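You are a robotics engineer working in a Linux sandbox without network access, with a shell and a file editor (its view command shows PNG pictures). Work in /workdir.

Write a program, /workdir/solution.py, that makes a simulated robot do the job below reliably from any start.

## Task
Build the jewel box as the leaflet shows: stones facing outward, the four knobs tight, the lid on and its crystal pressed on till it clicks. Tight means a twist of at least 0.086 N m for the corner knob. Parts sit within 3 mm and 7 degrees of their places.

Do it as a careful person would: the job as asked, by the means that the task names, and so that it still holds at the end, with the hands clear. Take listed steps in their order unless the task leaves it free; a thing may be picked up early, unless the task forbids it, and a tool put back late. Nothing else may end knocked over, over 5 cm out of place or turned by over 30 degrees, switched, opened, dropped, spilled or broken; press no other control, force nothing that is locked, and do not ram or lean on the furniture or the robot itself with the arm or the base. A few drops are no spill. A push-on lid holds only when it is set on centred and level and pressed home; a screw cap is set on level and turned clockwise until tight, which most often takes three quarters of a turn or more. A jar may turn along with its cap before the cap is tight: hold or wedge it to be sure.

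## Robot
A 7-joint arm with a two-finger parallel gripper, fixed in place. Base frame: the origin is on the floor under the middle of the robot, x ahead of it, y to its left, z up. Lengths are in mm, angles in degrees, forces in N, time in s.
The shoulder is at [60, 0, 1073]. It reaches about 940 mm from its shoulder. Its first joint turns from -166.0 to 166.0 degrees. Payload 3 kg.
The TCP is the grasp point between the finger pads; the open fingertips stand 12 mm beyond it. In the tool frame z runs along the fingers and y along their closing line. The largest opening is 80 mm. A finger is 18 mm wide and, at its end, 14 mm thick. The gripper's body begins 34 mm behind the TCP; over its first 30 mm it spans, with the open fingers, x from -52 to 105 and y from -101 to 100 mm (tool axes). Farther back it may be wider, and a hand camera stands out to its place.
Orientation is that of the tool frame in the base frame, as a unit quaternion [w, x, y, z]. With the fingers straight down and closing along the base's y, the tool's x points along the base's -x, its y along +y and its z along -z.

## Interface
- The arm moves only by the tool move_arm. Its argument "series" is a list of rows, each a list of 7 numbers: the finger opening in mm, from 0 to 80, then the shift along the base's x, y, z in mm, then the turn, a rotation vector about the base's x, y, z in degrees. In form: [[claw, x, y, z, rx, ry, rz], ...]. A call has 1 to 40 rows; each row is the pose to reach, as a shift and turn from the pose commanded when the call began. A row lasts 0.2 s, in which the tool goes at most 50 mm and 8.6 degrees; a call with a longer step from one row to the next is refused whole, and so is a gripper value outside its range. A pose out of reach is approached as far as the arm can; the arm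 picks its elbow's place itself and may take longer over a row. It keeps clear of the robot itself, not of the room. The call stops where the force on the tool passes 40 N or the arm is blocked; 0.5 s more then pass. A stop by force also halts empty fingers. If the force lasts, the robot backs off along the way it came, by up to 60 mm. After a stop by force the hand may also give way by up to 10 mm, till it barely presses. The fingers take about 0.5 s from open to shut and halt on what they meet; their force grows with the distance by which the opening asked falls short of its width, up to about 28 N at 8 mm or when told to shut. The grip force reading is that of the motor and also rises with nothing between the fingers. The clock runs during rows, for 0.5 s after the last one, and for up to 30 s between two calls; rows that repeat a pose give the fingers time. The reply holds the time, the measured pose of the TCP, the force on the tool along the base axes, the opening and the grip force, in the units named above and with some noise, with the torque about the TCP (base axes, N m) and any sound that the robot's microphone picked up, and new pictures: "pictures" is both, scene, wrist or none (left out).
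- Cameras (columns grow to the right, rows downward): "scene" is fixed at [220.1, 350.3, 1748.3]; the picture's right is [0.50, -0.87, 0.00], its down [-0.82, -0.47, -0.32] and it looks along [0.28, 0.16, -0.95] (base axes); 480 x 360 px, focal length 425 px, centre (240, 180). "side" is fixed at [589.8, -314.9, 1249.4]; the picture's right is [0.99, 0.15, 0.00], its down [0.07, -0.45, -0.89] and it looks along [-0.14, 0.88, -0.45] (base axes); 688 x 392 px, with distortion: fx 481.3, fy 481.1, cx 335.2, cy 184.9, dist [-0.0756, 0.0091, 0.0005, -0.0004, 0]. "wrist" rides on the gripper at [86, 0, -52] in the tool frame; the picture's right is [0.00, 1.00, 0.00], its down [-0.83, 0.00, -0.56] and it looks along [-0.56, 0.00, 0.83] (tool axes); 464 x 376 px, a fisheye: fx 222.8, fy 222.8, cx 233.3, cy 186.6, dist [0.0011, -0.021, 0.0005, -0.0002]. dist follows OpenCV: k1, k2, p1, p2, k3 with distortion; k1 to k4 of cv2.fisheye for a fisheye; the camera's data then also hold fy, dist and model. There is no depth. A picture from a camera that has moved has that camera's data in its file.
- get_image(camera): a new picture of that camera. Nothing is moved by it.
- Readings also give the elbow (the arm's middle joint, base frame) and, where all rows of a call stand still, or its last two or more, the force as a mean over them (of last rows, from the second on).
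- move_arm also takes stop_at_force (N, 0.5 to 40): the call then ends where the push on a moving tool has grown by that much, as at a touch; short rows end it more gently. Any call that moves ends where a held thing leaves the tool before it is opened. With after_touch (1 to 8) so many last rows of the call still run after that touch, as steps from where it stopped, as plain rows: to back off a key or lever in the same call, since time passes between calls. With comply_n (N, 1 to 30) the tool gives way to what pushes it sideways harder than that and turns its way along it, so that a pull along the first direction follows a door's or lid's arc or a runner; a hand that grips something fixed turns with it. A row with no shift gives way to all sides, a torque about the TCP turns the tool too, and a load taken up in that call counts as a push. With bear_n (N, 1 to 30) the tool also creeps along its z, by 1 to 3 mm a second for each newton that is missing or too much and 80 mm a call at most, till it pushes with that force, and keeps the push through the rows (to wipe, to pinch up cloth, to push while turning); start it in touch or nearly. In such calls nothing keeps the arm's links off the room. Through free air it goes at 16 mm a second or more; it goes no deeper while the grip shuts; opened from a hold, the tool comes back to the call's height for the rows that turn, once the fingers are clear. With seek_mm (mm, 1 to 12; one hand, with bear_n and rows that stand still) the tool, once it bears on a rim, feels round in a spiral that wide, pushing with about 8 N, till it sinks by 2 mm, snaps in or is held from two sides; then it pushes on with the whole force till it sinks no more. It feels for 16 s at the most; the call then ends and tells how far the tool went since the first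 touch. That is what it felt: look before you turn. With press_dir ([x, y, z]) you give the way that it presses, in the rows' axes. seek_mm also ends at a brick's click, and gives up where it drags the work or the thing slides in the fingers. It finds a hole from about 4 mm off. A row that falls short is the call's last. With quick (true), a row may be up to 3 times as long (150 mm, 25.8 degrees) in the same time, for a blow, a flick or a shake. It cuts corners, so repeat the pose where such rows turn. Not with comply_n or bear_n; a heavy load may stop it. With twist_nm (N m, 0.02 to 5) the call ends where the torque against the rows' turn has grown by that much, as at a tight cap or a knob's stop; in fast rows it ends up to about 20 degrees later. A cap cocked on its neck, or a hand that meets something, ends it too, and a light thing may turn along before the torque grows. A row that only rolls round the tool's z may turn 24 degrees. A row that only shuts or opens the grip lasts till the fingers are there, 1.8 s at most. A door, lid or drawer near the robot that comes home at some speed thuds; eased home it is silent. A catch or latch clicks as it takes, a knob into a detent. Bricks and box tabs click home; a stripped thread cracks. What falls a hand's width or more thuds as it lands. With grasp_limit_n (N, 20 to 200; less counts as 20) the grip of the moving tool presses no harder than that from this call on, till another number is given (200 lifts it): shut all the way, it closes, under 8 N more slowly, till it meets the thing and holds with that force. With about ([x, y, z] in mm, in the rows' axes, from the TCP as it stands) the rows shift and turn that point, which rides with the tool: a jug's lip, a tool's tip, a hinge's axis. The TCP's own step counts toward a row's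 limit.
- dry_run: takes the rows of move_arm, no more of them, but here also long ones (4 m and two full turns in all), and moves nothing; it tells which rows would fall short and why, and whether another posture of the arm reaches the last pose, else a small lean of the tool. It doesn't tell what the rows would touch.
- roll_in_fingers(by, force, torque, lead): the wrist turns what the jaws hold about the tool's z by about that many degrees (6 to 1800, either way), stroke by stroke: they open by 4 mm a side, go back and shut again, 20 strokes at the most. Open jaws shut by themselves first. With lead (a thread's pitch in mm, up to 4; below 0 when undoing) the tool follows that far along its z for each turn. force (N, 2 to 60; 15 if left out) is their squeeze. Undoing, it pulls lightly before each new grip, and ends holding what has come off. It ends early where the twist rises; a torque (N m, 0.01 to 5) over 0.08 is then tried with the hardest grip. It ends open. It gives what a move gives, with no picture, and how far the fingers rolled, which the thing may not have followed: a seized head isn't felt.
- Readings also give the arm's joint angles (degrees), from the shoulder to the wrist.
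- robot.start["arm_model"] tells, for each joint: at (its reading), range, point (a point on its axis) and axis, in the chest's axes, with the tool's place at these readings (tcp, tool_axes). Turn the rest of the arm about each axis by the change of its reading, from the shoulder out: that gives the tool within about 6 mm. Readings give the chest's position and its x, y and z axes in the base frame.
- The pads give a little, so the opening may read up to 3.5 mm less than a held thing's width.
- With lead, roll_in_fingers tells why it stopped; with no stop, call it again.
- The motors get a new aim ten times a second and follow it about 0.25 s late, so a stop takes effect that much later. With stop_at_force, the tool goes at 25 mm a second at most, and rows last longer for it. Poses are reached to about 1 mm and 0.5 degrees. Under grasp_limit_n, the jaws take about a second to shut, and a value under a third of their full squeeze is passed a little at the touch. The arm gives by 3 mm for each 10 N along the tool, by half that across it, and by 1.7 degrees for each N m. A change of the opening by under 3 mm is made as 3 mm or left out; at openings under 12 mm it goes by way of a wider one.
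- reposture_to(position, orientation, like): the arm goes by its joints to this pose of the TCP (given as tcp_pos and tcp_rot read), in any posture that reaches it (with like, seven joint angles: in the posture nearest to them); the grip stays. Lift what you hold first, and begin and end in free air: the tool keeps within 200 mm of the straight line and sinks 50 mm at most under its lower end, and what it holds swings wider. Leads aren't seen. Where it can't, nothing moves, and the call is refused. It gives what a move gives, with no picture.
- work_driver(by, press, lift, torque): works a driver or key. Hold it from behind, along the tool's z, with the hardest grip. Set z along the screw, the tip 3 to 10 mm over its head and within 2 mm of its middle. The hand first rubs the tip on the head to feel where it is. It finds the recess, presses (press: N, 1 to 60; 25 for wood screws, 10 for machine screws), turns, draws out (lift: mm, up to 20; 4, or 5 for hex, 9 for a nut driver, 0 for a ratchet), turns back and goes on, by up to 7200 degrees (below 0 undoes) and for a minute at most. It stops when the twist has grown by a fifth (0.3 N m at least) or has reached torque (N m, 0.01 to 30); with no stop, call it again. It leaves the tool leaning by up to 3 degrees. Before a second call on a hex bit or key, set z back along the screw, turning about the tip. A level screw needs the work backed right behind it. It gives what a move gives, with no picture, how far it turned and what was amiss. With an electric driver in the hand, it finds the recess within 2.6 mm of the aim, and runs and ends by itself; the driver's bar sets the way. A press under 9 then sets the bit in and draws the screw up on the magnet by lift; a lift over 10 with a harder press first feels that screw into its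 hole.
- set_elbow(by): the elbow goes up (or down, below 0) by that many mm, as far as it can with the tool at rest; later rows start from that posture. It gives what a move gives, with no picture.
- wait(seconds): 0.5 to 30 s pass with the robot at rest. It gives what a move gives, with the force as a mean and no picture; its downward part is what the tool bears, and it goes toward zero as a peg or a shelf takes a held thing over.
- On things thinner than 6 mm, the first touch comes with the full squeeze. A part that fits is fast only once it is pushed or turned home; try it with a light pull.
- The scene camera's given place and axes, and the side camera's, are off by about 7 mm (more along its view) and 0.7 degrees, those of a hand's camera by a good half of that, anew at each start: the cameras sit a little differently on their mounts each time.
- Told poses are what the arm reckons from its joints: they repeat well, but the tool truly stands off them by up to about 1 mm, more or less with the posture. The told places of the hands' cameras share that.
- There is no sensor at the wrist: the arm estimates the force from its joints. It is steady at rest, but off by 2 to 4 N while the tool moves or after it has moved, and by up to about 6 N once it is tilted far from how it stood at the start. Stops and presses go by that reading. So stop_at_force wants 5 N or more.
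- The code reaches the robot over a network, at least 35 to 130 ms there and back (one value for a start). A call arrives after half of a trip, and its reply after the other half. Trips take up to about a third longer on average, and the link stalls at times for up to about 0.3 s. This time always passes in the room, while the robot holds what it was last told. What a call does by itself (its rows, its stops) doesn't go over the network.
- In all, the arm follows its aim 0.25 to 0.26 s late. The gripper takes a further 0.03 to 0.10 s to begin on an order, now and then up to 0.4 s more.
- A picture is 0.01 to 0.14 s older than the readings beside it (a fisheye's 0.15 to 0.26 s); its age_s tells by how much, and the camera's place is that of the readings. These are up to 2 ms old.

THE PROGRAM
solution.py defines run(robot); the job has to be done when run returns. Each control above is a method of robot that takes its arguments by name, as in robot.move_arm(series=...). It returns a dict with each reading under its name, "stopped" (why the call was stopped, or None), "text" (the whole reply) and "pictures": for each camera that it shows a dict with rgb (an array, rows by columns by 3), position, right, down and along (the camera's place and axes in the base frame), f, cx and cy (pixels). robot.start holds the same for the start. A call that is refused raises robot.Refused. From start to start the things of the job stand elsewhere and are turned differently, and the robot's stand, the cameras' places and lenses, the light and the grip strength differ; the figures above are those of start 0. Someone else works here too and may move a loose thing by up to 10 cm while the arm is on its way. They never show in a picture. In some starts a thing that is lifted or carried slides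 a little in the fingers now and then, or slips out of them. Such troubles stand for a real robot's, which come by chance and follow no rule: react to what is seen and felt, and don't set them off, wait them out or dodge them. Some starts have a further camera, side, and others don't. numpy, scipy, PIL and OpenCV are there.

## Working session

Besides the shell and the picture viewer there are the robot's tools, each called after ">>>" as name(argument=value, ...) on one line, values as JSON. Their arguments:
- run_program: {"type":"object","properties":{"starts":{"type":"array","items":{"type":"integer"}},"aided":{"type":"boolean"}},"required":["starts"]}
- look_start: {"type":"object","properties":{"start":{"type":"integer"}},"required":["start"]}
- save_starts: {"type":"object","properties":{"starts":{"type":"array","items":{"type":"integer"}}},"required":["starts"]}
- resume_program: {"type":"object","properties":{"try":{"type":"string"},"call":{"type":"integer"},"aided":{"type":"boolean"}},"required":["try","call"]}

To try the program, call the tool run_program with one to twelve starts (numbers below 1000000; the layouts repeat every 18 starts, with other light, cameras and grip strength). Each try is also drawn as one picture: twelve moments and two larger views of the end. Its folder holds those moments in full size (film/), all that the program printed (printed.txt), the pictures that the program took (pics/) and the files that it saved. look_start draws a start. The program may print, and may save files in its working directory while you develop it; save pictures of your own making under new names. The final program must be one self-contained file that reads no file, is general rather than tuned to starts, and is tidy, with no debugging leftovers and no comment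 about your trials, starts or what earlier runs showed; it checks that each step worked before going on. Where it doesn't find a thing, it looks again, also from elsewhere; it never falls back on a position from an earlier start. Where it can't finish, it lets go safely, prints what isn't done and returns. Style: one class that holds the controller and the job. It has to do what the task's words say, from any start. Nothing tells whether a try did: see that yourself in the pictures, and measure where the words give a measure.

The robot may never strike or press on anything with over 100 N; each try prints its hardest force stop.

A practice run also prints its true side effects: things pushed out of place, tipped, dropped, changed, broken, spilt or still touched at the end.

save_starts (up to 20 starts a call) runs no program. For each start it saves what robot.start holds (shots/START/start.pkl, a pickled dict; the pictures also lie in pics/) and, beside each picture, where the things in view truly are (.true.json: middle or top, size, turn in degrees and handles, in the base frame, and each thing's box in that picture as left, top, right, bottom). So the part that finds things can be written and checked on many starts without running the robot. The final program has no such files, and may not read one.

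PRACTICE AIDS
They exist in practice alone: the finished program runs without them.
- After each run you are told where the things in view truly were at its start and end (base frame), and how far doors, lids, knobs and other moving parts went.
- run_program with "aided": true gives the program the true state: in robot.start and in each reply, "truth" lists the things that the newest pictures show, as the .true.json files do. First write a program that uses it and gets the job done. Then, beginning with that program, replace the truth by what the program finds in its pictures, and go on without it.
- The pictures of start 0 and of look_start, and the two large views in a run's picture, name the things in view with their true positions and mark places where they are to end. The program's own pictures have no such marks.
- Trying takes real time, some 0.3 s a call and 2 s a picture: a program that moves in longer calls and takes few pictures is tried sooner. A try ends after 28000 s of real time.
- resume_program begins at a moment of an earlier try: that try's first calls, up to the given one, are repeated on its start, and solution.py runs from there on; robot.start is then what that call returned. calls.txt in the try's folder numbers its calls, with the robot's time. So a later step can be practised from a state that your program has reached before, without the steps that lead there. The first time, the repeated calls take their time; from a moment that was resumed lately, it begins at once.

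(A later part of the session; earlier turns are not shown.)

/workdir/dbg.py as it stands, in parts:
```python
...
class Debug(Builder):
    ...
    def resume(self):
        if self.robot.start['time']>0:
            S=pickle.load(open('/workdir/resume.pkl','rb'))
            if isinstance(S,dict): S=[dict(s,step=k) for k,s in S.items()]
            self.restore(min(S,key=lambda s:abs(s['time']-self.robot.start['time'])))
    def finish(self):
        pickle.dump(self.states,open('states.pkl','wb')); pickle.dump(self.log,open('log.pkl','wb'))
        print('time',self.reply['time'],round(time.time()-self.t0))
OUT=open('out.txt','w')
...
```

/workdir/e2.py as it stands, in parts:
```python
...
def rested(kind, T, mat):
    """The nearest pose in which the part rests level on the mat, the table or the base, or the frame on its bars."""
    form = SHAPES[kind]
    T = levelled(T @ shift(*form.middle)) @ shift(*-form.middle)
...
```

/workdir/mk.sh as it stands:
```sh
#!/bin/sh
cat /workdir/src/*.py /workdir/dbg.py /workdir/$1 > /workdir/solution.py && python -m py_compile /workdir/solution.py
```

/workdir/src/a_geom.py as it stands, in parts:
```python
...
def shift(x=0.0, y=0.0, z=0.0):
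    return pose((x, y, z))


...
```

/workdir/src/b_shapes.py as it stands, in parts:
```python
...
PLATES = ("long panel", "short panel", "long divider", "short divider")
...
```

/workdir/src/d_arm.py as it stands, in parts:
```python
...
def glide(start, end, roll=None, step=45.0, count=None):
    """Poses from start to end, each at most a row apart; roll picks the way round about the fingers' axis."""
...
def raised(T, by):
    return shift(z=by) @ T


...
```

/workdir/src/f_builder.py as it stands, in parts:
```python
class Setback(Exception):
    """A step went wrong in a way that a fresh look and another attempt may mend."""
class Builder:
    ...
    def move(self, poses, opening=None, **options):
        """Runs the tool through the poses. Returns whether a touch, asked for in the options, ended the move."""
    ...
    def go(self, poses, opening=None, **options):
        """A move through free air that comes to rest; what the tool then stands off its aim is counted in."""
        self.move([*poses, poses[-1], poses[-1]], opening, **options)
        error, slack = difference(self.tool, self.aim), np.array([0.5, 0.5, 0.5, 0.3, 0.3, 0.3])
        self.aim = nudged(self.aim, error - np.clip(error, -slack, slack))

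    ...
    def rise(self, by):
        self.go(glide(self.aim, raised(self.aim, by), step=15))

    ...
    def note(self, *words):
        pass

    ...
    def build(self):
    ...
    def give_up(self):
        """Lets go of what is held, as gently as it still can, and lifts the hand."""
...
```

```bash
cd /workdir && sed -n 1,420p src/f_builder.py
```

```text
class Setback(Exception):
    """A step went wrong in a way that a fresh look and another attempt may mend."""


class Builder:
    """Drives the arm, keeps track of the parts and builds the box."""

    def __init__(self, robot):
        self.robot, self.reply = robot, robot.start
        self.arm, self.aim = make_arm(robot.start), reported_pose(robot.start)
        self.opening = float(robot.start["opening"])
        self.mount, self.gains = np.eye(4), np.ones(3)
        self.mat = self.leaflet = self.base = self.held = self.grip = self.taken_from = self.missed = None
        self.parts, self.failed, self.heard, self.width = [], [], "", 0.0

    # ------------------------------------------------------------ moving

    @property
    def tool(self):
        return reported_pose(self.reply)

    @property
    def mounted(self):
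        return [part for part in self.parts if part.seat is not None]

    @property
    def loose(self):
        return [part for part in self.parts if part.seat is None and part is not self.base]

    def others(self, *left_out):
        """The things in the room, without the held one and those left out."""
        things = [self.leaflet, *self.parts]
        return [t for t in things if t and t is not self.held and not any(t is u for u in left_out)]

    def take_reply(self, reply, resync=False):
        self.reply = reply
        self.heard += str(reply.get("heard", ""))
        if resync or reply["stopped"] or "out of reach" in reply["text"]:
            self.aim = self.tool
        if self.held:
            self.held.pose = self.tool @ self.grip
            if "left the tool" in reply["text"] or reply["opening"] < EMPTY:
                part, self.held = self.held, None
                part.pose = rested(part.kind, part.pose, self.mat)
                raise Setback(f"the {part.kind} slipped out of the fingers")

    def move(self, poses, opening=None, **options):
        """Runs the tool through the poses. Returns whether a touch, asked for in the options, ended the move."""
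        self.opening = self.opening if opening is None else float(np.clip(opening, 0, 80))
        pictures = options.pop("pictures", "none")
        for first in range(0, len(poses), 20):
            batch = poses[first:first + 20]
            rows = [[self.opening, *difference(T, self.aim).tolist()] for T in batch]
            reply = self.robot.move_arm(series=rows, pictures=pictures if first + 20 >= len(poses) else "none", **options)
            self.aim = batch[-1]
            self.take_reply(reply, resync="bear_n" in options)
            if reply["stopped"] and options:
                return True
            if reply["stopped"] or "out of reach" in reply["text"]:
                raise Setback(f"the arm stopped on its way: {reply['stopped'] or 'out of reach'}")
        return False

    def go(self, poses, opening=None, **options):
        """A move through free air that comes to rest; what the tool then stands off its aim is counted in."""
        self.move([*poses, poses[-1], poses[-1]], opening, **options)
        error, slack = difference(self.tool, self.aim), np.array([0.5, 0.5, 0.5, 0.3, 0.3, 0.3])
        self.aim = nudged(self.aim, error - np.clip(error, -slack, slack))

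    def feel(self, T, force=8):
        """Goes slowly and straight to the pose. Returns whether it touched something first."""
        return self.move(glide(self.aim, T, step=5), stop_at_force=force)

    def rise(self, by):
        self.go(glide(self.aim, raised(self.aim, by), step=15))

    def set_fingers(self, opening):
        self.move([self.aim] * 2, opening)

    def hand(self, opening):
        """Boxes for the hand and what it holds, with room under that for sliding."""
        boxes = hand_boxes(opening)
        if self.held:
            points = apply(self.grip, self.held.shape.points)
            boxes = np.vstack([hand_boxes(self.reply["opening"]), [[points.min(0), points.max(0) + 6 * Z]]])
        return boxes

    def route(self, T, roll, boxes):
        """The legs of the lowest way to the pose that stays clear of things and within reach; else the best one."""
        world, best = make_world(self.mat, self.others()), (-np.inf, None)
        wanted = min(clearance(world, end, boxes, 25) for end in (self.aim, T)) - 1
        for level in max(self.aim[2, 3], T[2, 3]) + np.array([-np.inf, 0, 30, 60, 100, 150, 200]):
            start, end = (raised(U, max(level - U[2, 3], 0)) for U in (self.aim, T))
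            halfway = glide(start, end, roll, count=2)[0]
            for swerve in (0, 70, -70):
                bend = shift(*swerve * unit((halfway[:3, 3] - self.arm.points[0]) * [1, 1, 0])) @ halfway
                across = [(start, bend, roll / 2), (bend, end, roll / 2)] if swerve else [(start, end, roll)]
                legs = [(self.aim, start, 0), *across, (end, T, 0)]
                margin = min(clearance(world, U, boxes, 25) for leg in legs for U in glide(*leg, step=20)) - wanted
                if margin > best[0]:
                    passed = [U for leg in legs for U in glide(*leg)][:-1:2]
                    margin = min(margin, 0) - 4 * any(joints_for(self.arm, U, 0.3) is None for U in passed)
                if margin > best[0]:
                    best = margin, legs
                if margin >= 0:
                    return legs
        self.note("route", best[0], wanted)
        if best[0] + wanted < 0:
            raise Setback("there is no free way for the hand")
        return best[1]

    def lift_elbow(self):
        """Brings an elbow that has drifted aside back up."""
        joints = joints_for(self.arm, self.tool, 0)
        if joints is not None:
            by = forward(self.arm, joints)[1][3, 2] - forward(self.arm, np.array(self.reply["joint angles"]))[1][3, 2]
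            self.note("elbow", by, self.reply["joint angles"], self.reply["elbow"])
            self.take_reply(self.robot.set_elbow(by=0.9 * by))
            self.note("elbow'", self.reply["joint angles"], self.reply["elbow"], self.reply["text"][-100:])

    def travel(self, T, opening=None, **options):
        """Goes from free air to free air, as directly as the things in between allow."""
        joints = joints_for(self.arm, T)
        if joints is None:
            raise Setback("the place is out of reach")
        if abs(self.reply["joint angles"][2]) > 30:
            self.lift_elbow()
        now = self.reply["joint angles"]
        roll = (joints[0] - joints[6]) - (now[0] + 0.9 * now[2] - now[6])
        path = []
        for start, end, leg_roll in self.route(T, roll, self.hand(max(self.opening, opening or 0))):
            if np.abs(difference(start, end)).max() > 0.01 or abs(leg_roll) > 180:
                path += glide(start, end, leg_roll, 25 if end[2, 3] < start[2, 3] - 20 else 45) + [end]
        self.go(path[:-1] or [T], opening, **options)

    # ------------------------------------------------------------ looking

    def view(self):
        """The wrist picture of the last reply."""
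        view = develop(make_view(self.reply["pictures"]["wrist"]), self.gains)
        view.eye = view.told @ self.mount
        view.hand = [Record(shape=hand_shape(round(self.reply["opening"])), pose=self.tool)]
        if self.held:
            view.hand.append(make_thing(self.held.kind, self.held.pose))
        return view

    def look_from(self, poses):
        """Pictures from the poses, each raised and drawn into easier reach as far as need be."""
        world, boxes = make_world(self.mat, self.others()), self.hand(80)
        places = []
        for T in poses:
            outward = (T[:3, 3] - self.arm.points[0]) * [1, 1, 0]
            easier = unit(outward) * np.sign(550 - np.linalg.norm(outward))
            for pull, rise in sorted(lattice(range(0, 200, 20), range(0, 120, 15)), key=sum):
                U = shift(*(pull * easier + rise * Z)) @ T
                if clearance(world, U, boxes) > 18 and (joints := joints_for(self.arm, U)) is not None:
                    places.append((joints[6], U))
                    break
        views = []
        while places:
            places.sort(key=lambda place: -abs(place[0] - self.reply["joint angles"][6]))
            self.travel(places.pop()[1], None if self.held else 80, pictures="wrist")
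            views.append(self.view())
        if not views:
            raise Setback("there is no place to look from")
        return views

    def look_round(self, thing, count=3, turned=0):
        """Pictures of the thing from several sides."""
        centre = middle(thing)
        place = (*centre[:2], top_of(thing) + (40 if thing.kind == "base" else 60))
        first = bearing(centre - self.arm.points[0]) + 55 + turned
        spread = {2: (-75, 75), 3: (-120, 0, 120), 4: (-135, -45, 45, 130)}[count]
        return self.look_from([tool_pose(place, first + side) for side in spread])

    def survey(self, round_number=0):
        shots = SURVEYS[round_number % len(SURVEYS)]
        return self.look_from([self.mat.pose @ tool_pose((x, y, z), heading, 10) for x, y, z, heading in shots])

    def find_workplace(self):
        """Finds the mat and the leaflet, and takes the first survey of the table."""
        pictures = self.robot.start["pictures"]
        first = [develop(make_view(pictures[camera]), self.gains) for camera in ("scene", "wrist")]
        self.mat, score = find_mat(first)
        for side in (45, -45):
            if score < 0.4:
                self.go(glide(self.aim, turn(Z, side) @ reported_pose(self.robot.start)), pictures="both")
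                first = [develop(make_view(self.reply["pictures"][camera]), self.gains) for camera in ("scene", "wrist")]
                self.mat, score = find_mat(first)
        if score < 0.4:
            raise Setback("the mat is not to be seen")
        self.leaflet = find_leaflet(first[:1], self.mat)
        views = self.survey()
        self.gains = felt_gains(views, self.mat)
        views = [develop(view, self.gains) for view in views]
        fit(self.mat, views, (), (30, 30, 30, 0.01, 0.01, 5), (24, 18, 12, 8, 6, 4, 3, 3))
        self.leaflet = find_leaflet([first[0], *views], self.mat)
        return views

    def find_parts(self, views, kinds=SEARCH_ORDER):
        """Adds the parts of the kit that the views show and that are not known yet."""
        for kind in kinds:
            wanted = max(1, sum(kind == step for step, _ in STEPS))
            while sum(part.kind == kind for part in self.parts) < wanted:
                scene = make_scene(views, self.others())
                part = (locate(kind, racks_for(kind, self.mat), scene, self.mat)
                        or locate(kind, search(kind, scene, self.mat, count=3), scene, self.mat))
                if not part:
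                    break
                if kind == "post":
                    outward = self.mat.pose[:3, :2] @ (apply(inverse(self.mat.pose), middle(part))[:2] / MAT_SIZE) ** 7
                    part.pose = head_toward(part, unit(outward) + 2 * Z)
                self.parts.append(part)

    def calibrate(self):
        """Measures the base, and with it how the camera sits on the hand."""
        place = (*self.base.pose[:2, 3], self.base.pose[2, 3] + 135)
        outward = bearing(self.base.pose[:3, 3] - self.arm.points[0])
        views = self.look_round(self.base, 4)
        views += self.look_from([tool_pose(place, outward + 90, pitch) @ shift(x=-pitch) for pitch in (28, -22)])
        if not self.remeasure(self.base, views):
            return False
        self.base.pose = aligned(self.base.pose, Z, Z)
        mount = fit_mount(self.mount, [self.base], views, self.others(self.base))
        shares = [edge_equations(view, self.base, self.others(self.base), 2)[3].mean() for view in views]
        if min(shares) < 0.5 * max(shares):
            return False
        self.mount = mount
        return True

    def prepare(self):
        views = self.find_workplace()
        for attempt in range(4):
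            self.parts = []
            self.find_parts(views, ["base"])
            self.base = self.mat.base = next(iter(self.parts), None)
            if self.base and self.calibrate():
                break
            views = self.survey(attempt + 1)
        else:
            raise Setback("the base is not to be found")
        for view in views:
            view.eye = view.told @ self.mount
        self.mat.pose[2, 3] = self.base.pose[2, 3]
        fit(self.mat, views, self.others(), (9, 9, 0.01, 0.01, 0.01, 2))
        settle_leaflet(self.leaflet, views, self.mat)
        self.find_parts(views)

    def remeasure(self, part, views):
        """Finds a loose part in close views, near where it was. Returns whether its pose is now clear."""
        scene = make_scene(views, self.others(part))
        found = locate(part.kind, [part.pose], scene, self.mat)
        if not found or found.score < 0.65:
            guesses = search(part.kind, scene, self.mat, middle(part), count=2)
            found = best_of(filter(None, [found, locate(part.kind, guesses, scene, self.mat)]))
        if not found:
            return False
        if part.kind in ("post", *PLATES):
            fall = part.pose[:3, 2] if tilt(part) > 45 else unit((middle(found) - middle(part)) * [1, 1, 0])
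            notch = notch_side(found, scene) if "divider" in part.kind else 0
            found.pose = head_toward(found, fall + 2 * Z + 5 * notch)
        part.pose, part.score, yaw = found.pose, found.score, 0
        if part.kind == "post" and tilt(part) < 25:
            yaw = groove_turn(part, scene)
        elif part.kind.endswith("panel") and tilt(part) < 25:
            yaw = stones_turn(part, scene)
        part.pose = part.pose @ turn(Z, yaw or 0)
        for rack in racks_for(part.kind, self.mat):
            if distance(rack, part.pose) < 4 and tilt(part) < 3:
                self.mat.pose = shift(*(part.pose - rack)[:2, 3]) @ self.mat.pose
        return yaw is not None

    def box_at(self, T, scene):
        """The base with all that is mounted on it, fitted to a scene from a rough pose, with its likeness as score."""
        box = joined(self.base, self.mounted)
        box.pose = rested("base", T, self.mat)
        fit(box, scene.views, scene.known, LEVEL, (9, 7, 5, 4, 3, 2))
        box.score = likeness(box, scene)
        return box

    def place_base(self, T):
        self.base.pose = T
        for part in self.mounted:
            part.pose = T @ part.seat

    def check_base(self, views, trust):
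        """Whether the base stands where it did; if so, its pose is moved by the trusted share to where it is seen."""
        scene = make_scene(views, self.others(self.base, *self.mounted))
        box = joined(self.base, self.mounted)
        scores = []
        for aside in (shift(), shift(x=8), shift(x=-8), shift(y=8), shift(y=-8), turn(Z, 10), turn(Z, -10)):
            box.pose = self.base.pose @ aside
            scores.append(likeness(box, scene))
        seen = make_thing("base", self.base.pose)
        edges = fit(seen, views, self.others(self.base), (2, 2, 0.01, 0.01, 0.01, 1), (5, 3, 2, 2))
        self.note("base", scores[0], max(scores[1:]), edges, difference(seen.pose, self.base.pose)[[0, 1, 5]])
        if scores[0] < max(0.28, max(scores) - 0.03) or edges < 0.17 or distance(seen.pose, self.base.pose) > 3:
            return False
        self.place_base(nudged(self.base.pose, trust * difference(seen.pose, self.base.pose)))
        return True

    def find_base(self):
        """Finds the base again after it has been moved."""
        for attempt in range(3):
            views = self.survey(attempt - 1) if attempt else self.look_round(self.base)
            scene = make_scene(views, self.others(self.base, *self.mounted))
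            rim_level = make_thing("mat", raised(self.mat.pose, FLOOR + POST_HEIGHT))
            guesses = [self.base.pose, *search("base", scene, self.mat, count=2), *search("frame", scene, rim_level, count=2)]
            boxes = [self.box_at(T @ turn(Z, yaw), scene) for T in guesses for yaw in (0, 180)]
            box = max(boxes, key=lambda box: box.score + 0.01 * (box.pose[:3, 0] @ self.base.pose[:3, 0]))
            if box.score > 0.4:
                self.place_base(box.pose)
                if self.check_base(self.look_round(self.base), 1):
                    return
        raise Setback("the base is not to be found")

    def take_stock(self, round_number):
        """Surveys the table, forgets the loose parts that are no longer where they were, and finds missing ones."""
        views = self.survey(round_number)
        if not self.check_base(views, 0):
            self.find_base()
        for part in self.loose:
            scene = make_scene(views, self.others(part))
            if part is not self.held and exposure(part, scene) > 0.3 and likeness(part, scene) < 0.2:
                self.forget(part)
        self.find_parts(views)

    def forget(self, part):
        self.parts = [other for other in self.parts if other is not part]

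    def fetch(self, kind):
        """A loose part of the kind, freshly measured from close by."""
        for round_number in range(4):
            loose = [part for part in self.loose if part.kind == kind]
            if loose:
                part = min(loose, key=lambda p: (p.snags, tilt(p) > 20, distance(p.pose, self.base.pose)))
                if any(self.remeasure(part, self.look_round(part, 3, turned)) for turned in (0, 50)):
                    return part
                self.forget(part)
            self.take_stock(round_number)
        raise Setback(f"no {kind} is to be found")

    def note(self, *words):
        pass

    # ------------------------------------------------------------ handling

    def effort(self, world, T, opening):
        """A cost for having the hand at a pose; infinite where it is out of reach or would touch something."""
        if any(np.abs(difference(T, U)).max() < 4 for U in self.failed):
            return np.inf
        gap = room(world, T, opening, 1.0)
        postures = [joints_for(self.arm, U) for U in (T, raised(T, 70))] if gap >= 1.0 else [None]
        if any(joints is None for joints in postures):
            return np.inf
        return max(map(strain, postures)) + 2 * max(0, 4 - gap) + 0.1 * (8 - gap)

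    def plan_install(self, part, target):
        """The grasp and the part's pose at its seat that are easiest together, or None."""
        width, best = WIDTHS[part.kind], (np.inf, None)
        source = make_world(self.mat, self.others())
        goal = make_world(self.mat, self.others(part))
        for G, cost in sorted(grasps(part.kind), key=lambda option: option[1]):
            if cost < best[0]:
                cost += self.effort(source, part.pose @ G, width + 14)
            for T in equal_turns(part.kind):
                if cost < best[0] and (total := cost + self.effort(goal, target @ T @ G, width + 9)) < best[0]:
                    best = total, (G, T)
        self.note("plan", best[0])
        return best[1]

    def free_places(self, part, turned):
        """Where a part, turned like that over the origin, can be set down; the roomiest places first."""
        if part.kind in PLATES and turned[2, 2] > 0.9:
            racks = [T for T in racks_for(part.kind, self.mat) if all(distance(T, p.pose) > 30 for p in self.parts)]
            return [(T @ turn(Z, yaw - bearing(turned[:3, 0])), 0) for T in racks for yaw in (0, 180)]
        cloud = make_world(self.mat, self.others(part)).cloud[::3]
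        cloud = cloud[cloud[:, 2] > self.mat.pose[2, 3] + 2]
        radius = np.linalg.norm(apply(turned, part.shape.points)[:, :2], axis=1).max() + 8 * (part.kind == "post")
        half = MAT_SIZE / 2 - radius - 8
        spots = apply(self.mat.pose, lattice(spaced(-half[0], half[0], 15), spaced(-half[1], half[1], 15), [0]))
        gaps = [cKDTree(cloud[cloud[:, 2] > self.mat.pose[2, 3] + height, :2]).query(spots[:, :2])[0] for height in (0, 30)]
        reach = np.linalg.norm((spots - self.arm.points[0])[:, :2], axis=1)
        merit = np.minimum(gaps[0], 50) + np.minimum(gaps[1], 130) / 2 - np.maximum(np.abs(reach - 560) - 110, 0) / 2
        places = []
        for k in np.argsort(-merit):
            if gaps[0][k] > radius + 8 and all(np.linalg.norm(spots[k] - spot) > 40 for spot in places):
                places.append(spots[k])
        return [(flat(*spot, yaw), rank / 5) for rank, spot in enumerate(places[:10]) for yaw in range(0, 360, 30)]

    def shifts(self, part, options, bound):
        """Ways to take the part and set it down again that cost less than bound(): the cost and both tool poses."""
        source, goal = make_world(self.mat, self.others()), make_world(self.mat, self.others(part))
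        tried = []
        for T, swing, cost in sorted(options, key=lambda option: option[2]):
            if cost >= bound() or tried.count(swing == 0) > 600 or (turned := swung(part, T, swing)) is None:
                continue
            if (cost := cost + self.effort(source, T, span(part, T) + 14)) < bound():
                ends = [(cost + more, place @ turned @ inverse(part.pose) @ T) for place, more in self.free_places(part, turned)]
                tried += [swing == 0] * len(ends)
                for cost, U in ends:
                    if cost < bound() and (cost := cost + self.effort(goal, U, span(part, T) + 9)) < bound():
                        yield cost, T, U

    def stranded(self, part, T):
        """Whether the part, left lying at the pose, could not be swung up from there."""
        before, part.pose = part.pose, T
        way = next(self.shifts(part, [option for option in regrasps(part, self.mat) if option[1]], lambda: 22), None)
        part.pose = before
        return way is None

    def plan_regrasp(self, part):
        """The tool's poses for taking the part and for setting it down, better turned or better placed; or None."""
        best, checks = (np.inf, None), 0
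        for cost, T, U in self.shifts(part, regrasps(part, self.mat), lambda: best[0]):
            after = U @ inverse(T) @ part.pose
            if after[2, 2] < 0.5 and (part.kind not in GEMS or abs(after[2, 2] - part.pose[2, 2]) < 0.05):
                checks += 1
                cost += 15 * (checks > 60 or self.stranded(part, after))
```

```bash
cd /workdir && sed -n 420,700p src/f_builder.py
```

```text
                cost += 15 * (checks > 60 or self.stranded(part, after))
            best = min(best, (cost, (T, U)), key=lambda plan: plan[0])
        self.note("regrasp", best[0], tilt(part), best[1] and [angle_between(T[:3, 2], -Z) for T in best[1]], checks)
        return best[1]

    def pick(self, part, T):
        """Takes the part with the tool at the pose, and lifts it clear of its neighbours."""
        self.width = span(part, T)
        self.travel(raised(T, max(top_of(part) + 30 - T[2, 3], 30)), self.width + 14, pictures="wrist")
        scene = make_scene([self.view()], self.others(part))
        check = scored(part.kind, part.pose, scene, (2, 2, 0.01, 0.01, 0.01, 2), (4, 3, 2))
        self.note("pre", check.score, exposure(part, scene), difference(check.pose, part.pose)[[0, 1, 5]])
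        confirmed = self.missed is not None and distance(self.missed, part.pose) < 3
        if not confirmed and exposure(part, scene) > 0.6 and (check.score < 0.2 or distance(check.pose, part.pose) > 3):
            self.missed = part.pose
            raise Setback(f"the {part.kind} is no longer where it was seen")
        if self.feel(T, 10):
            if distance(self.tool, T) > 5:
                self.failed.append(T)
                raise Setback(f"the fingers met something on the way to the {part.kind}")
            self.rise(0.5)
        self.set_fingers(0)
        self.note("shut", self.reply["opening"], self.width, self.tool[2, 3] - T[2, 3])
        if self.reply["opening"] < EMPTY or abs(self.reply["opening"] - self.width) > 3.5:
            self.failed.append(T)
            raise Setback(f"the fingers did not close properly on the {part.kind}")
        along = (inverse(self.tool) @ T)[:3, 3] * [part.kind in ("post", "frame", *PLATES), 0, 1]
        self.held, self.grip, self.taken_from = part, shift(*along) @ inverse(T) @ part.pose, T
        self.lift()

    def lift(self):
        self.go(glide(self.aim, raised(self.aim, 20), step=7) + glide(raised(self.aim, 20), raised(self.aim, 70), step=20))

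    def measure_slide(self):
        """Corrects the grip by how far the held part has slid down between the pads, as the last picture shows it."""
        part, view = self.held, self.view()
        view.hand = view.hand[:1]
        scene = make_scene([view], self.others())
        drops = np.arange(0, 22.0)
        scores = np.array([scored(part.kind, raised(part.pose, -drop), scene).score for drop in drops])
        self.note("grip", drops[scores.argmax()], scores[0], scores.max())
        if part.kind not in PLATES and scores.max() > scores[0] + 0.04:
            part.pose = raised(part.pose, -drops[scores.argmax()])
            self.grip = inverse(self.tool) @ part.pose

    def let_go(self):
        part, self.held = self.held, None
        self.set_fingers(self.width + 9)
        self.rise(max(top_of(part) + 35 - self.aim[2, 3], 35))

    def set_down(self, T):
        """Sets the held part down with the tool at the pose, or higher where it touches sooner."""
        self.travel(raised(T, 70 if T is self.taken_from else 45))
        if self.held.kind in PLATES and tilt(self.held) < 20:
            self.insert(T @ self.grip)
        else:
            self.feel(raised(T, -1), 6)
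        self.let_go()

    def regrasp(self, part):
        """Sets the part down upright, or nearer to that, or where it is easier to take; else moves a neighbour away."""
        neighbours = [p for p in self.loose if p.kind in ("post", "lid", *GEMS) and 0 < distance(p.pose, part.pose) < 150]
        for thing in [part, *sorted(neighbours, key=lambda p: distance(p.pose, part.pose))]:
            if (thing is part or self.remeasure(thing, self.look_round(thing))) and (plan := self.plan_regrasp(thing)):
                self.pick(thing, plan[0])
                return self.set_down(plan[1])
        part.snags += 1
        raise Setback(f"there is no way to take the {part.kind}")

    def shut_in(self, part):
        """Whether the box will have grown too close round a loose part by the time that its turn comes."""
        last = max(k for k, (kind, _) in enumerate(STEPS) if kind == part.kind)
        box = [make_thing(kind, self.base.pose @ seat) for kind, seat in STEPS[:last]]
        world = make_world(self.mat, [self.leaflet, self.base, *box])
        return all(room(world, T, WIDTHS[part.kind] + 14, 3) < 3 for T, _, _ in regrasps(part, self.mat))

    def make_room(self):
        """Moves parts into the open that could no longer be taken once the box has grown."""
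        for part in self.loose:
            if part.kind in ("post", "lid", *GEMS) and distance(part.pose, self.base.pose) < 180 and self.shut_in(part):
                self.note("shut in", part.kind)
                if self.remeasure(part, self.look_round(part)) and self.shut_in(part) and self.plan_regrasp(part):
                    self.regrasp(part)

    def free_hand(self):
        """Brings the hand into free air, and puts what it holds back where it came from."""
        self.aim = self.tool
        if not self.held and self.opening == 0:
            self.set_fingers(self.reply["opening"] + 10)
        self.rise(np.clip(self.mat.pose[2, 3] + 190 - self.aim[2, 3], 5, 70))
        if self.held:
            self.set_down(self.taken_from)

    # ------------------------------------------------------------ mounting

    def carry_to(self, seat):
        """Brings the held part over its seat, with the grip and the base measured afresh."""
        height = max(map(top_of, [self.base, *self.mounted])) + 28 - (self.base.pose @ seat)[2, 3]
        for _ in range(2):
            self.travel(raised(self.base.pose @ seat, height) @ inverse(self.grip), pictures="wrist")
            self.measure_slide()
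            if self.check_base([self.view()], 0.3):
                return self.go([raised(self.base.pose @ seat, height) @ inverse(self.grip)])
            self.find_base()
        raise Setback("the base does not stay in its place")

    def lower(self, target):
        """Lowers the held part until it bears on something. Returns how far it is then over its target."""
        self.feel(raised(self.aim, target[2, 3] - 8 - self.held.pose[2, 3]))
        if self.held.pose[2, 3] - target[2, 3] > SEATED + RIDE.get(self.held.kind, 0) and self.held.kind not in PLATES:
            self.move([self.aim], pictures="wrist")
            self.measure_slide()
        self.note("lower", self.held.pose[2, 3] - target[2, 3], difference(self.held.pose, target)[[0, 1, 5]], self.reply["wrist_force"])
        return self.held.pose[2, 3] - target[2, 3]

    def insert(self, target):
        """Lowers the held part into its place, feeling round for the way where it stands on a rim.

        A plate may stop early because it hangs lower in the fingers than it did; it has to be probed then.
        """
        kind = self.held.kind
        gap, before, enough = self.lower(target), np.inf, SEATED + RIDE.get(kind, 0)
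        while enough < gap < before - 2 and distance(raised(target, gap), self.held.pose) < 5.5:
            self.move([self.aim] * 3, bear_n=9, seek_mm=4, press_dir=[0, 0, -1])
            self.note("seek", self.reply["stopped"])
            gap, before = self.lower(target), gap
        if not -4 < gap < (27 if kind in PLATES else enough) or distance(raised(target, gap), self.held.pose) > 5.5:
            raise Setback(f"the {kind} does not go into its place")

    def probe(self, part, T):
        """How far over its seat a part stands, felt on its top with the shut fingers of a tool placed like T."""
        touch = raised(T, top_of(part) - lowest_point(T, 0))
        self.travel(raised(touch, 32), 0)
        self.feel(raised(touch, -5))
        height = self.tool[2, 3] - touch[2, 3]
        self.rise(40)
        self.note("probe", height)
        return height

    def roll(self, knob, degrees, torque):
        """Turns the knob between the fingers. Returns whether it got as stiff as the torque."""
        self.opening = WIDTHS["knob"] + 10
        self.take_reply(self.robot.roll_in_fingers(by=degrees, torque=torque, lead=np.sign(degrees) * PITCH), resync=True)
        knob.turned += self.reply["fingers rolled"]
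        self.note("roll", self.reply.get("fingers rolled"), self.reply["stopped"], self.tool[2, 3], self.heard[-30:])
        return "torque" in (self.reply["stopped"] or "")

    def tighten(self, knob):
        """Screws down a knob that sits on its rod until the twist shows it tight, twice over."""
        heading = bearing(knob.pose[:3, 3] - self.arm.points[0]) + 45
        for _ in range(5):
            grip = pinch(apply(knob.pose, (0, 0, 12 + max(RIDE["knob"] - PITCH * knob.turned / 360, 0))), heading)
            if distance(self.aim, grip) > 8:
                self.travel(raised(grip, 40), WIDTHS["knob"] + 12)
                self.feel(grip)
            if self.roll(knob, 1800, KNOB_TWIST) and self.roll(knob, 90, KNOB_TWIST):
                self.rise(40)
                if self.probe(knob, tool_pose(apply(knob.pose, (0, 0, 30)), heading_of(self.aim))) < SEATED:
                    knob.fast = True
                    return
                self.go(glide(self.aim, raised(grip, 40)), WIDTHS["knob"] + 12)
                self.feel(pinch(grip[:3, 3], heading_of(self.aim)))
                self.roll(knob, -400, 2 * KNOB_TWIST)
        self.rise(40)
        self.verify(knob)
        raise Setback("the knob does not get tight")

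    def press(self, crystal):
        """Presses on the crystal's top with shut fingers, harder each time, until it clicks."""
        outward = bearing(crystal.pose[:3, 3] - self.arm.points[0])
        touch = tool_pose((*crystal.pose[:2, 3], top_of(crystal) + 12), outward + 45)
        self.travel(raised(touch, 30), 0)
        self.feel(raised(touch, -5), 6)
        for force in (20, 26, 32):
            pressed = self.aim
            self.move(glide(pressed, raised(pressed, -14), step=0.7), stop_at_force=force)
            self.go(glide(self.aim, pressed, step=5))
            if "snap" in self.heard:
                break
        self.rise(50)

    def verify(self, part):
        """Checks that a part is in its seat: by sight, and a plate, whose faces mirror the box, by touch."""
        for count in (2, 4):
            views = self.look_round(self.base, count)
            if not self.check_base(views, 0.4):
                self.find_base()
                views = self.look_round(self.base, count)
            if part.kind in PLATES:
                height = self.probe(part, part.pose @ part.grasp)
                seated, found = abs(height) < SEATED, raised(part.pose, max(height, 0))
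            else:
                seen = scored(part.kind, part.pose, make_scene(views, self.others(part)), (2, 2, 4, 1, 1, 2), (4, 3, 2, 2))
                self.note("verify", seen.score, difference(seen.pose, part.pose))
                seated, found = seen.score > 0.3, seen.pose
            if seated:
                return
        part.pose, part.seat = found, None
        raise Setback(f"the {part.kind} does not sit as it should")

    def bring(self, kind, seat):
        """Takes a part of the kind and puts it into the seat. Returns it."""
        for _ in range(6):
            part = self.fetch(kind)
            plan = self.plan_install(part, self.base.pose @ seat) if tilt(part) < 20 else None
            if plan:
                break
            self.regrasp(part)
        else:
            raise Setback(f"the {kind} does not come to stand")
        part.grasp, seat = plan[0], seat @ plan[1]
        self.pick(part, part.pose @ part.grasp)
        self.carry_to(seat)
        self.heard = ""
        self.insert(self.base.pose @ seat)
        if kind == "crystal":
            self.move([self.aim] * 8, bear_n=30)
            self.note("press", self.held.pose[2, 3] - (self.base.pose @ seat)[2, 3], self.heard)
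        if kind == "knob":
            self.held = None
        else:
            self.let_go()
        part.seat, part.pose, part.fast = seat, self.base.pose @ seat, kind not in GEMS
        if kind == "knob":
            part.turned = 0
            self.roll(part, 150, KNOB_TWIST)
        return part

    def part_in(self, kind, seat):
        return next((part for part in self.mounted if part.kind == kind and distance(part.seat, seat) < 1), None)

    def mount_part(self, kind, seat):
        """One step of the leaflet, taken up from wherever it has got to."""
        part = self.part_in(kind, seat) or self.bring(kind, seat)
        if kind == "knob" and not part.fast:
            self.tighten(part)
        self.verify(part)
        if kind == "crystal":
            if "snap" not in self.heard:
                self.press(part)
                self.verify(part)
            if "snap" not in self.heard:
                raise Setback("the crystal does not click")
            part.fast = True

    def persist(self, action, *arguments):
        """Tries the action until it goes through, with the hand freed after each setback."""
        for attempt in range(ATTEMPTS):
            try:
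                if attempt and self.mat:
                    self.free_hand()
                return action(*arguments)
            except (Setback, self.robot.Refused) as setback:
                self.note("SETBACK", setback, self.reply["tcp_pos"], self.reply["joint angles"], self.reply["text"][-200:])
                print(f"Setback: {setback}.")
        raise Setback("too many setbacks")

    def build(self):
        try:
            self.persist(self.prepare)
            self.persist(self.make_room)
            for kind, seat in STEPS:
                self.persist(self.mount_part, kind, seat)
            self.persist(self.rise, 80)
            print("The jewel box is built.")
        except Setback:
            left = [kind for kind, seat in STEPS if not ((part := self.part_in(kind, seat)) and part.fast)]
            print("Not done: " + ", ".join(left) + ".")
            self.give_up()

    def give_up(self):
        """Lets go of what is held, as gently as it still can, and lifts the hand."""
        try:
            self.persist(self.free_hand)
        except Setback:
            if self.held:
                self.feel(raised(self.aim, self.mat.pose[2, 3] - self.aim[2, 3]), 6)
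                self.let_go()
```

```bash
cd /workdir && cat dbg.py x5.py x6.py lg.sh ed.py; cat src/d_arm.py; cat src/a_geom.py
```

```text
import pickle, time, traceback
np.set_printoptions(precision=1, suppress=True, linewidth=200)
KIND={'marble base':'base','corner post':'post','top frame':'frame','jewel box lid':'lid','corner knob':'knob'}
class Debug(Builder):
    quiet=False
    def __init__(self, robot):
        super().__init__(robot); self.log=[]; self.tag='start'; self.truth=robot.start.get('truth') or []; self.t0=time.time(); self.states=[]; self.fresh=True
    def take_reply(self, reply, resync=False):
        if reply.get('truth'): self.truth=reply['truth']
        if reply.get('heard') or (reply['stopped'] and 'as was asked' not in reply['stopped'] and 'twist' not in reply['stopped']) or 'out of reach' in reply['text'] and not self.quiet:
            self.reply=reply; self.note('!!',reply['stopped'],reply.get('heard'),reply['tcp_pos'],reply['wrist_force'],reply['joint angles'],[l for l in reply['text'].split('\n') if 'reach' in l])
        super().take_reply(reply, resync)
    def view(self):
        v=super().view(); l=self.reply
        self.log.append(dict(name=self.tag,time=l['time'],pic=dict(l['pictures']['wrist']),p=l['tcp_pos'],q=l['tcp_rot'],j=l['joint angles'],opening=l['opening'],truth=l.get('truth'),mount=self.mount,gains=self.gains,
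            mat=self.mat.pose.copy(),things=[(t.kind,t.pose.copy(),t is self.held) for t in [self.leaflet,*self.parts]],seats=[None]+[t.seat for t in self.parts]))
        return v
    def vs(self,t):
        c=[u for u in self.truth if KIND.get(u['name'],u['name'])==t.kind and np.linalg.norm(middle(t)-u['centre'])<40]
        if not c: return 'at %s tilt %.0f'%(middle(t),tilt(t))
        u=min(c,key=lambda u:np.linalg.norm(middle(t)-u['centre']))
        return '%s yaw %.1f tilt %.0f/%d'%(middle(t)-u['centre'],wrap(bearing(t.pose[:3,0])-u['yaw'],180 if t.kind in('base','frame','lid') else 360),tilt(t),u['tilt'])
    def remeasure(self,part,views):
        old=part.pose; ok=super().remeasure(part,views)
        self.note('seen',part.kind,ok,getattr(part,'score',0),'moved %.0f'%np.linalg.norm(middle(part)-apply(old,part.shape.middle)),self.vs(part))
        return ok
    def take_stock(self,n):
        self.note('STOCK',n); super().take_stock(n); self.note('stock',[p.kind for p in self.parts if p.seat is None])
    def find_base(self):
        self.note('FINDBASE'); super().find_base()
    def prepare(self):
        if not self.fresh: return
        super().prepare()
        self.note('mount',difference(self.mount,np.eye(4)),'base',self.vs(self.base),'parts',len(self.parts),'t',round(time.time()-self.t0))
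    def mount_part(self,kind,seat):
        k=[i for i,(a,b) in enumerate(STEPS) if b is seat][0]
        p=self.part_in(kind,seat)
        if not self.fresh and p and p.fast and k<self.first: return
        self.tag='%s:%d'%(kind,k); self.note('==',self.tag,'t',round(time.time()-self.t0)); self.states.append(dict(self.state(),step=k))
        super().mount_part(kind,seat)
    def note(self,*words):
        f=lambda w: '%.2f'%w if isinstance(w,(float,np.floating)) else str(np.array(w) if isinstance(w,list) else w).replace('\n',' | ')
        extra=' TRUE '+self.vs(self.held) if self.held and words[0] in ('grip','lower') and self.truth else ''
        print('%4.0f'%self.reply['time'],*map(f,words),extra,file=OUT,flush=True)
    def state(self):
        return dict(time=self.reply['time'],arm=self.arm,aim=self.aim,opening=self.opening,mount=self.mount,gains=self.gains,mat=self.mat.pose.copy(),leaflet=self.leaflet.pose,
            parts=[(p.kind,p.pose.copy(),p.seat,p.fast) for p in self.parts])
    def restore(self,s):
        for k in ('arm','aim','opening','mount','gains'): setattr(self,k,s[k])
        self.mat=make_thing('mat',s['mat']); self.leaflet=make_thing('leaflet',s['leaflet']); self.parts=[]
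        for k,T,seat,*fast in s['parts']: p=make_thing(k,T); p.seat=seat; p.fast=fast[0] if fast else seat is not None; self.parts.append(p)
        self.base=self.mat.base=self.parts[0]; self.fresh=False; self.first=s['step']
    def resume(self):
        if self.robot.start['time']>0:
            S=pickle.load(open('/workdir/resume.pkl','rb'))
            if isinstance(S,dict): S=[dict(s,step=k) for k,s in S.items()]
            self.restore(min(S,key=lambda s:abs(s['time']-self.robot.start['time'])))
    def finish(self):
        pickle.dump(self.states,open('states.pkl','wb')); pickle.dump(self.log,open('log.pkl','wb'))
        print('time',self.reply['time'],round(time.time()-self.t0))
OUT=open('out.txt','w')
Debug.make_room=lambda self: Builder.make_room(self) if self.fresh else None
def run(robot):
    b=Debug(robot)
    try: b.resume(); b.build()
    except Exception: traceback.print_exc(file=OUT); print('CRASH')
    b.finish()

class Quick(Debug):
    def tighten(self, knob):
        knob.fast=True; self.rise(50); knob.seat=raised(knob.seat,0.9); knob.pose=raised(knob.pose,5)
def run(robot):
    b=Quick(robot)
    try: b.resume(); b.build()
    except Exception: traceback.print_exc(file=OUT); print('CRASH')
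    b.finish()
#!/bin/sh
# lg.sh run from to
grep -v 'elbow ' runs/$1/out.txt | grep -v "elbow'" | sed 's/\] [^]]*| elbow.*/]/' | awk -v a=$2 -v b=$3 '$1>=a && $1<=b' | cut -c1-${4:-135}
class F:
    def __init__(s,p): s.p='/workdir/src/'+p; s.s=open(s.p).read()
    def sub(s,a,b):
        assert s.s.count(a)==1,(s.s.count(a),a); s.s=s.s.replace(a,b); s.w()
    def span(s,a,b,new):
        i=s.s.index(a); j=s.s.index(b,i) if b else len(s.s); s.s=s.s[:i]+new+s.s[j:]; s.w()
    def w(s): open(s.p,'w').write(s.s)


# ---------------------------------------------------------------- kinematics

def reported_pose(reply):
    return pose(reply["tcp_pos"], Rotation.from_quat(np.roll(reply["tcp_rot"], -1)).as_matrix())


def make_arm(start):
    model = start["arm_model"]
    chest = pose(start["chest position"], np.array(start["chest axes"]).T)
    axes = unit(np.array(model["axis"]) @ chest[:3, :3].T)
    cross = np.array([np.cross(np.eye(3), a) for a in axes])
    return Record(at=np.array(model["at"]), limits=np.array(model["range"]), axes=axes, cross=cross,
                  points=apply(chest, model["point"]), tool=reported_pose(start))


def forward(arm, joints):
    """The tool's pose, and each joint's point and axis."""
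    angles = np.radians(joints - arm.at)[:, None, None]
    turns = np.eye(3) + np.sin(angles) * arm.cross + (1 - np.cos(angles)) * (arm.cross @ arm.cross)
    R, t, points, axes = np.eye(3), np.zeros(3), [], []
    for spin, point, axis in zip(turns, arm.points, arm.axes):
        points.append(R @ point + t)
        axes.append(R @ axis)
        R = R @ spin
        t = points[-1] - R @ point
    return pose(t, R) @ arm.tool, np.array(points), np.array(axes)


def heading_of(T):
    return bearing(-aligned(T, Z, -Z)[:3, 0])


def joints_for(arm, T, caution=1.0):
    """Joint angles that reach the pose with the elbow up and some room to every limit, or None."""
    azimuth = bearing(T[:3, 3] - 150 * T[:3, 2] - arm.points[0])
    joints = np.array([azimuth, 10, 0, 115, 0, 55, wrap(azimuth - heading_of(T))])
    moving = [0, 1, 3, 4, 5, 6]
    for _ in range(25):
        now, points, axes = forward(arm, joints)
        error = difference(T, now) * [1, 1, 1, 4, 4, 4]
        if np.linalg.norm(error) < 0.5:
            break
        slopes = np.hstack([np.radians(np.cross(axes, now[:3, 3] - points)), 4 * axes])[moving]
        step = np.linalg.solve(slopes @ slopes.T + 0.02 * np.eye(6), slopes @ error)
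        joints[moving] += step * min(1, 25 / np.abs(step).max())
    else:
        return None
    joints[6] = arm.limits[6].mean() + wrap(joints[6] - arm.limits[6].mean())
    low, high = arm.limits.T + caution * np.array([[8, 8, 8, 32, 35, 15, 15], [-8, -8, -8, -5, -35, -8, -15]])
    return joints if ((low < joints) & (joints < high)).all() else None


def strain(joints):
    """A cost for postures near the joints' ends or near a straight wrist; about 1 is still harmless."""
    beyond = [(55 - joints[3]) / 10, (joints[3] - 160) / 4, (abs(joints[4]) - 60) / 25, (15 - joints[5]) / 10,
              (abs(joints[6] + 45) - 90) / 30]
    return float(np.maximum(beyond, 0).sum())


def glide(start, end, roll=None, step=45.0, count=None):
    """Poses from start to end, each at most a row apart; roll picks the way round about the fingers' axis."""
    leans = [rotvec(T @ inverse(aligned(T, Z, -Z))) for T in (start, end)]
    first = heading_of(start)
    swing = wrap(heading_of(end) - first)
    if roll is not None:
        swing += 360 * round((roll - swing) / 360)
    angle = abs(swing) + np.linalg.norm(leans[1] - leans[0])
    count = count or int(max(1, np.ceil(distance(start, end) / step), np.ceil(angle / 8.3)))
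    return [nudged(tool_pose((1 - t) * start[:3, 3] + t * end[:3, 3], first + t * swing),
                   np.r_[0, 0, 0, (1 - t) * leans[0] + t * leans[1]]) for t in np.arange(1, count + 1) / count]


def raised(T, by):
    return shift(z=by) @ T


def make_world(mat, things):
    """Points all over the things, to keep the hand clear of."""
    return Record(mat=mat, cloud=np.vstack([apply(t.pose, t.shape.cloud) for t in (mat, *things)]).astype(np.float32))


def hand_corners(tool, boxes):
    return apply(tool, np.where(lattice((0, 1), (0, 1), (0, 1))[:, None], boxes[:, 1], boxes[:, 0]).reshape(-1, 3))


def clearance(world, tool, boxes, enough=30.0):
    """The least gap between the boxes, given in the tool's axes, and the world."""
    points = hand_corners(tool, boxes)
    near = ((world.cloud > points.min(0) - enough) & (world.cloud < points.max(0) + enough)).all(1)
    local = apply(inverse(tool), world.cloud[near]).T.astype(np.float32)
    gap = min(enough, (points[:, 2] - ground(world.mat, points)).min() + 2)
    for low, high in boxes.astype(np.float32)[..., None]:
        gap = min(gap, np.maximum(low - local, local - high).max(0).min(initial=enough))
    return float(gap)


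def room(world, tool, opening, least=0.0):
    """The hand's least gap to the world at a pose and on the way down to it."""
    gap = np.inf
    for rise in (0, 8, 20, 40, 70):
        gap = min(gap, clearance(world, raised(tool, rise), hand_boxes(opening), 8))
        if gap < least:
            break
    return gap
"""Builds the jewel box: posts, panels, dividers, frame, knobs, lid and crystal, in the leaflet's order.

Lengths are in mm and angles in degrees. A pose is a 4 x 4 matrix. Every part has a shape whose origin is the
middle of its foot; parts are found by colour and then measured by fitting that shape to the wrist pictures.
"""
import functools
import itertools
from types import SimpleNamespace as Record

import cv2
import numpy as np
from scipy import ndimage
from scipy.spatial import ConvexHull, cKDTree
from scipy.spatial.transform import Rotation

X, Y, Z = np.eye(3)


# ---------------------------------------------------------------- poses

def unit(v):
    v = np.asarray(v, float)
    return v / np.maximum(np.linalg.norm(v, axis=-1, keepdims=True), 1e-9)


def pose(position=(0, 0, 0), axes=None):
    T = np.eye(4)
    T[:3, 3] = position
    if axes is not None:
        T[:3, :3] = axes
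    return T


def shift(x=0.0, y=0.0, z=0.0):
    return pose((x, y, z))


def turn(axis, degrees):
    return pose(axes=Rotation.from_rotvec(np.asarray(axis, float) * degrees, degrees=True).as_matrix())


def inverse(T):
    return pose(-T[:3, :3].T @ T[:3, 3], T[:3, :3].T)


def apply(T, points):
    return np.asarray(points, float) @ T[:3, :3].T + T[:3, 3]


def rotvec(T):
    return Rotation.from_matrix(T[:3, :3]).as_rotvec(degrees=True)


def nudged(T, step):
    """The pose shifted by step[:3] and turned about its own origin by step[3:], both in the outer axes."""
    return pose(T[:3, 3] + step[:3], turn(step[3:], 1)[:3, :3] @ T[:3, :3])


def difference(T, U):
    """The step for which nudged(U, step) is T."""
    return np.r_[T[:3, 3] - U[:3, 3], rotvec(T @ inverse(U))]


def distance(T, U):
    return float(np.linalg.norm(T[:3, 3] - U[:3, 3]))


def angle_between(a, b):
    return float(np.degrees(np.arccos(np.clip(unit(a) @ unit(b), -1, 1))))


def bearing(v):
    return float(np.degrees(np.arctan2(v[1], v[0])))


def wrap(degrees, period=360):
    return (degrees + period / 2) % period - period / 2


def flat(x, y, z, yaw):
    return shift(x, y, z) @ turn(Z, yaw)


def aligned(T, axis, direction):
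    """The pose after the least turn about its origin that lays its own axis along the direction."""
    now = T[:3, :3] @ axis
    pivot = np.cross(now, direction)
    if np.linalg.norm(pivot) < 1e-6:
        pivot = np.cross(now, [0.3, 0.5, 0.8])
    return nudged(T, np.r_[0, 0, 0, unit(pivot) * angle_between(now, direction)])


def tool_pose(position, heading, pitch=0.0):
    """Fingers down and the camera looking toward the heading; a positive pitch lifts the camera."""
    return shift(*position) @ turn(Z, heading) @ turn(Y, pitch + 180)
```

```bash
cd /workdir && cat > x7.py <<'E'

import zlib
class Dropper(Debug):
    def __init__(self, robot):
        super().__init__(robot)
        rng=np.random.default_rng(zlib.crc32(str(robot.start['arm_model']['point']).encode()+robot.start['pictures']['scene']['rgb'].tobytes()[:3000]))
        self.drops={int(k):(float(rng.uniform(12,40)),float(rng.choice([0,0,4]))) for k in (rng.choice([4,5,6,7]),rng.choice([8,9]))}
        self.note('drops',self.drops); self.tightened=0
    def lift(self):
        k=int(self.tag.split(':')[1]) if ':' in self.tag else -1
        if k in self.drops and self.held.kind in PLATES:
            h,s=self.drops.pop(k)
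            self.go(glide(self.aim,raised(self.aim,h),step=7))
            if s and h>14: self.go([self.aim@shift(y=s)])
            part,self.held=self.held,None
            self.move([self.aim]*4,self.width+6)
            part.pose=rested(part.kind,part.pose,self.mat)
            self.note('DROP',h,s)
            raise Setback('dropped on purpose')
        super().lift()
    def tighten(self, knob):
        self.tightened+=1
        if self.tightened==1 or knob.turned>200: return super().tighten(knob)
        knob.fast=True; self.rise(50); knob.seat=raised(knob.seat,0.9); knob.pose=raised(knob.pose,5)
    def persist(self, action, *a):
        try: super().persist(action,*a)
        except Setback:
            if not a or a[0] not in PLATES: raise
            self.note('GAVE UP STEP'); print('gave up',a[0]); self.give_up()
def run(robot):
    b=Dropper(robot)
    try: b.resume(); b.build()
    except Exception: traceback.print_exc(file=OUT); print('CRASH')
    b.finish()
E
sh mk.sh x7.py && echo ok
```

```text
ok
```

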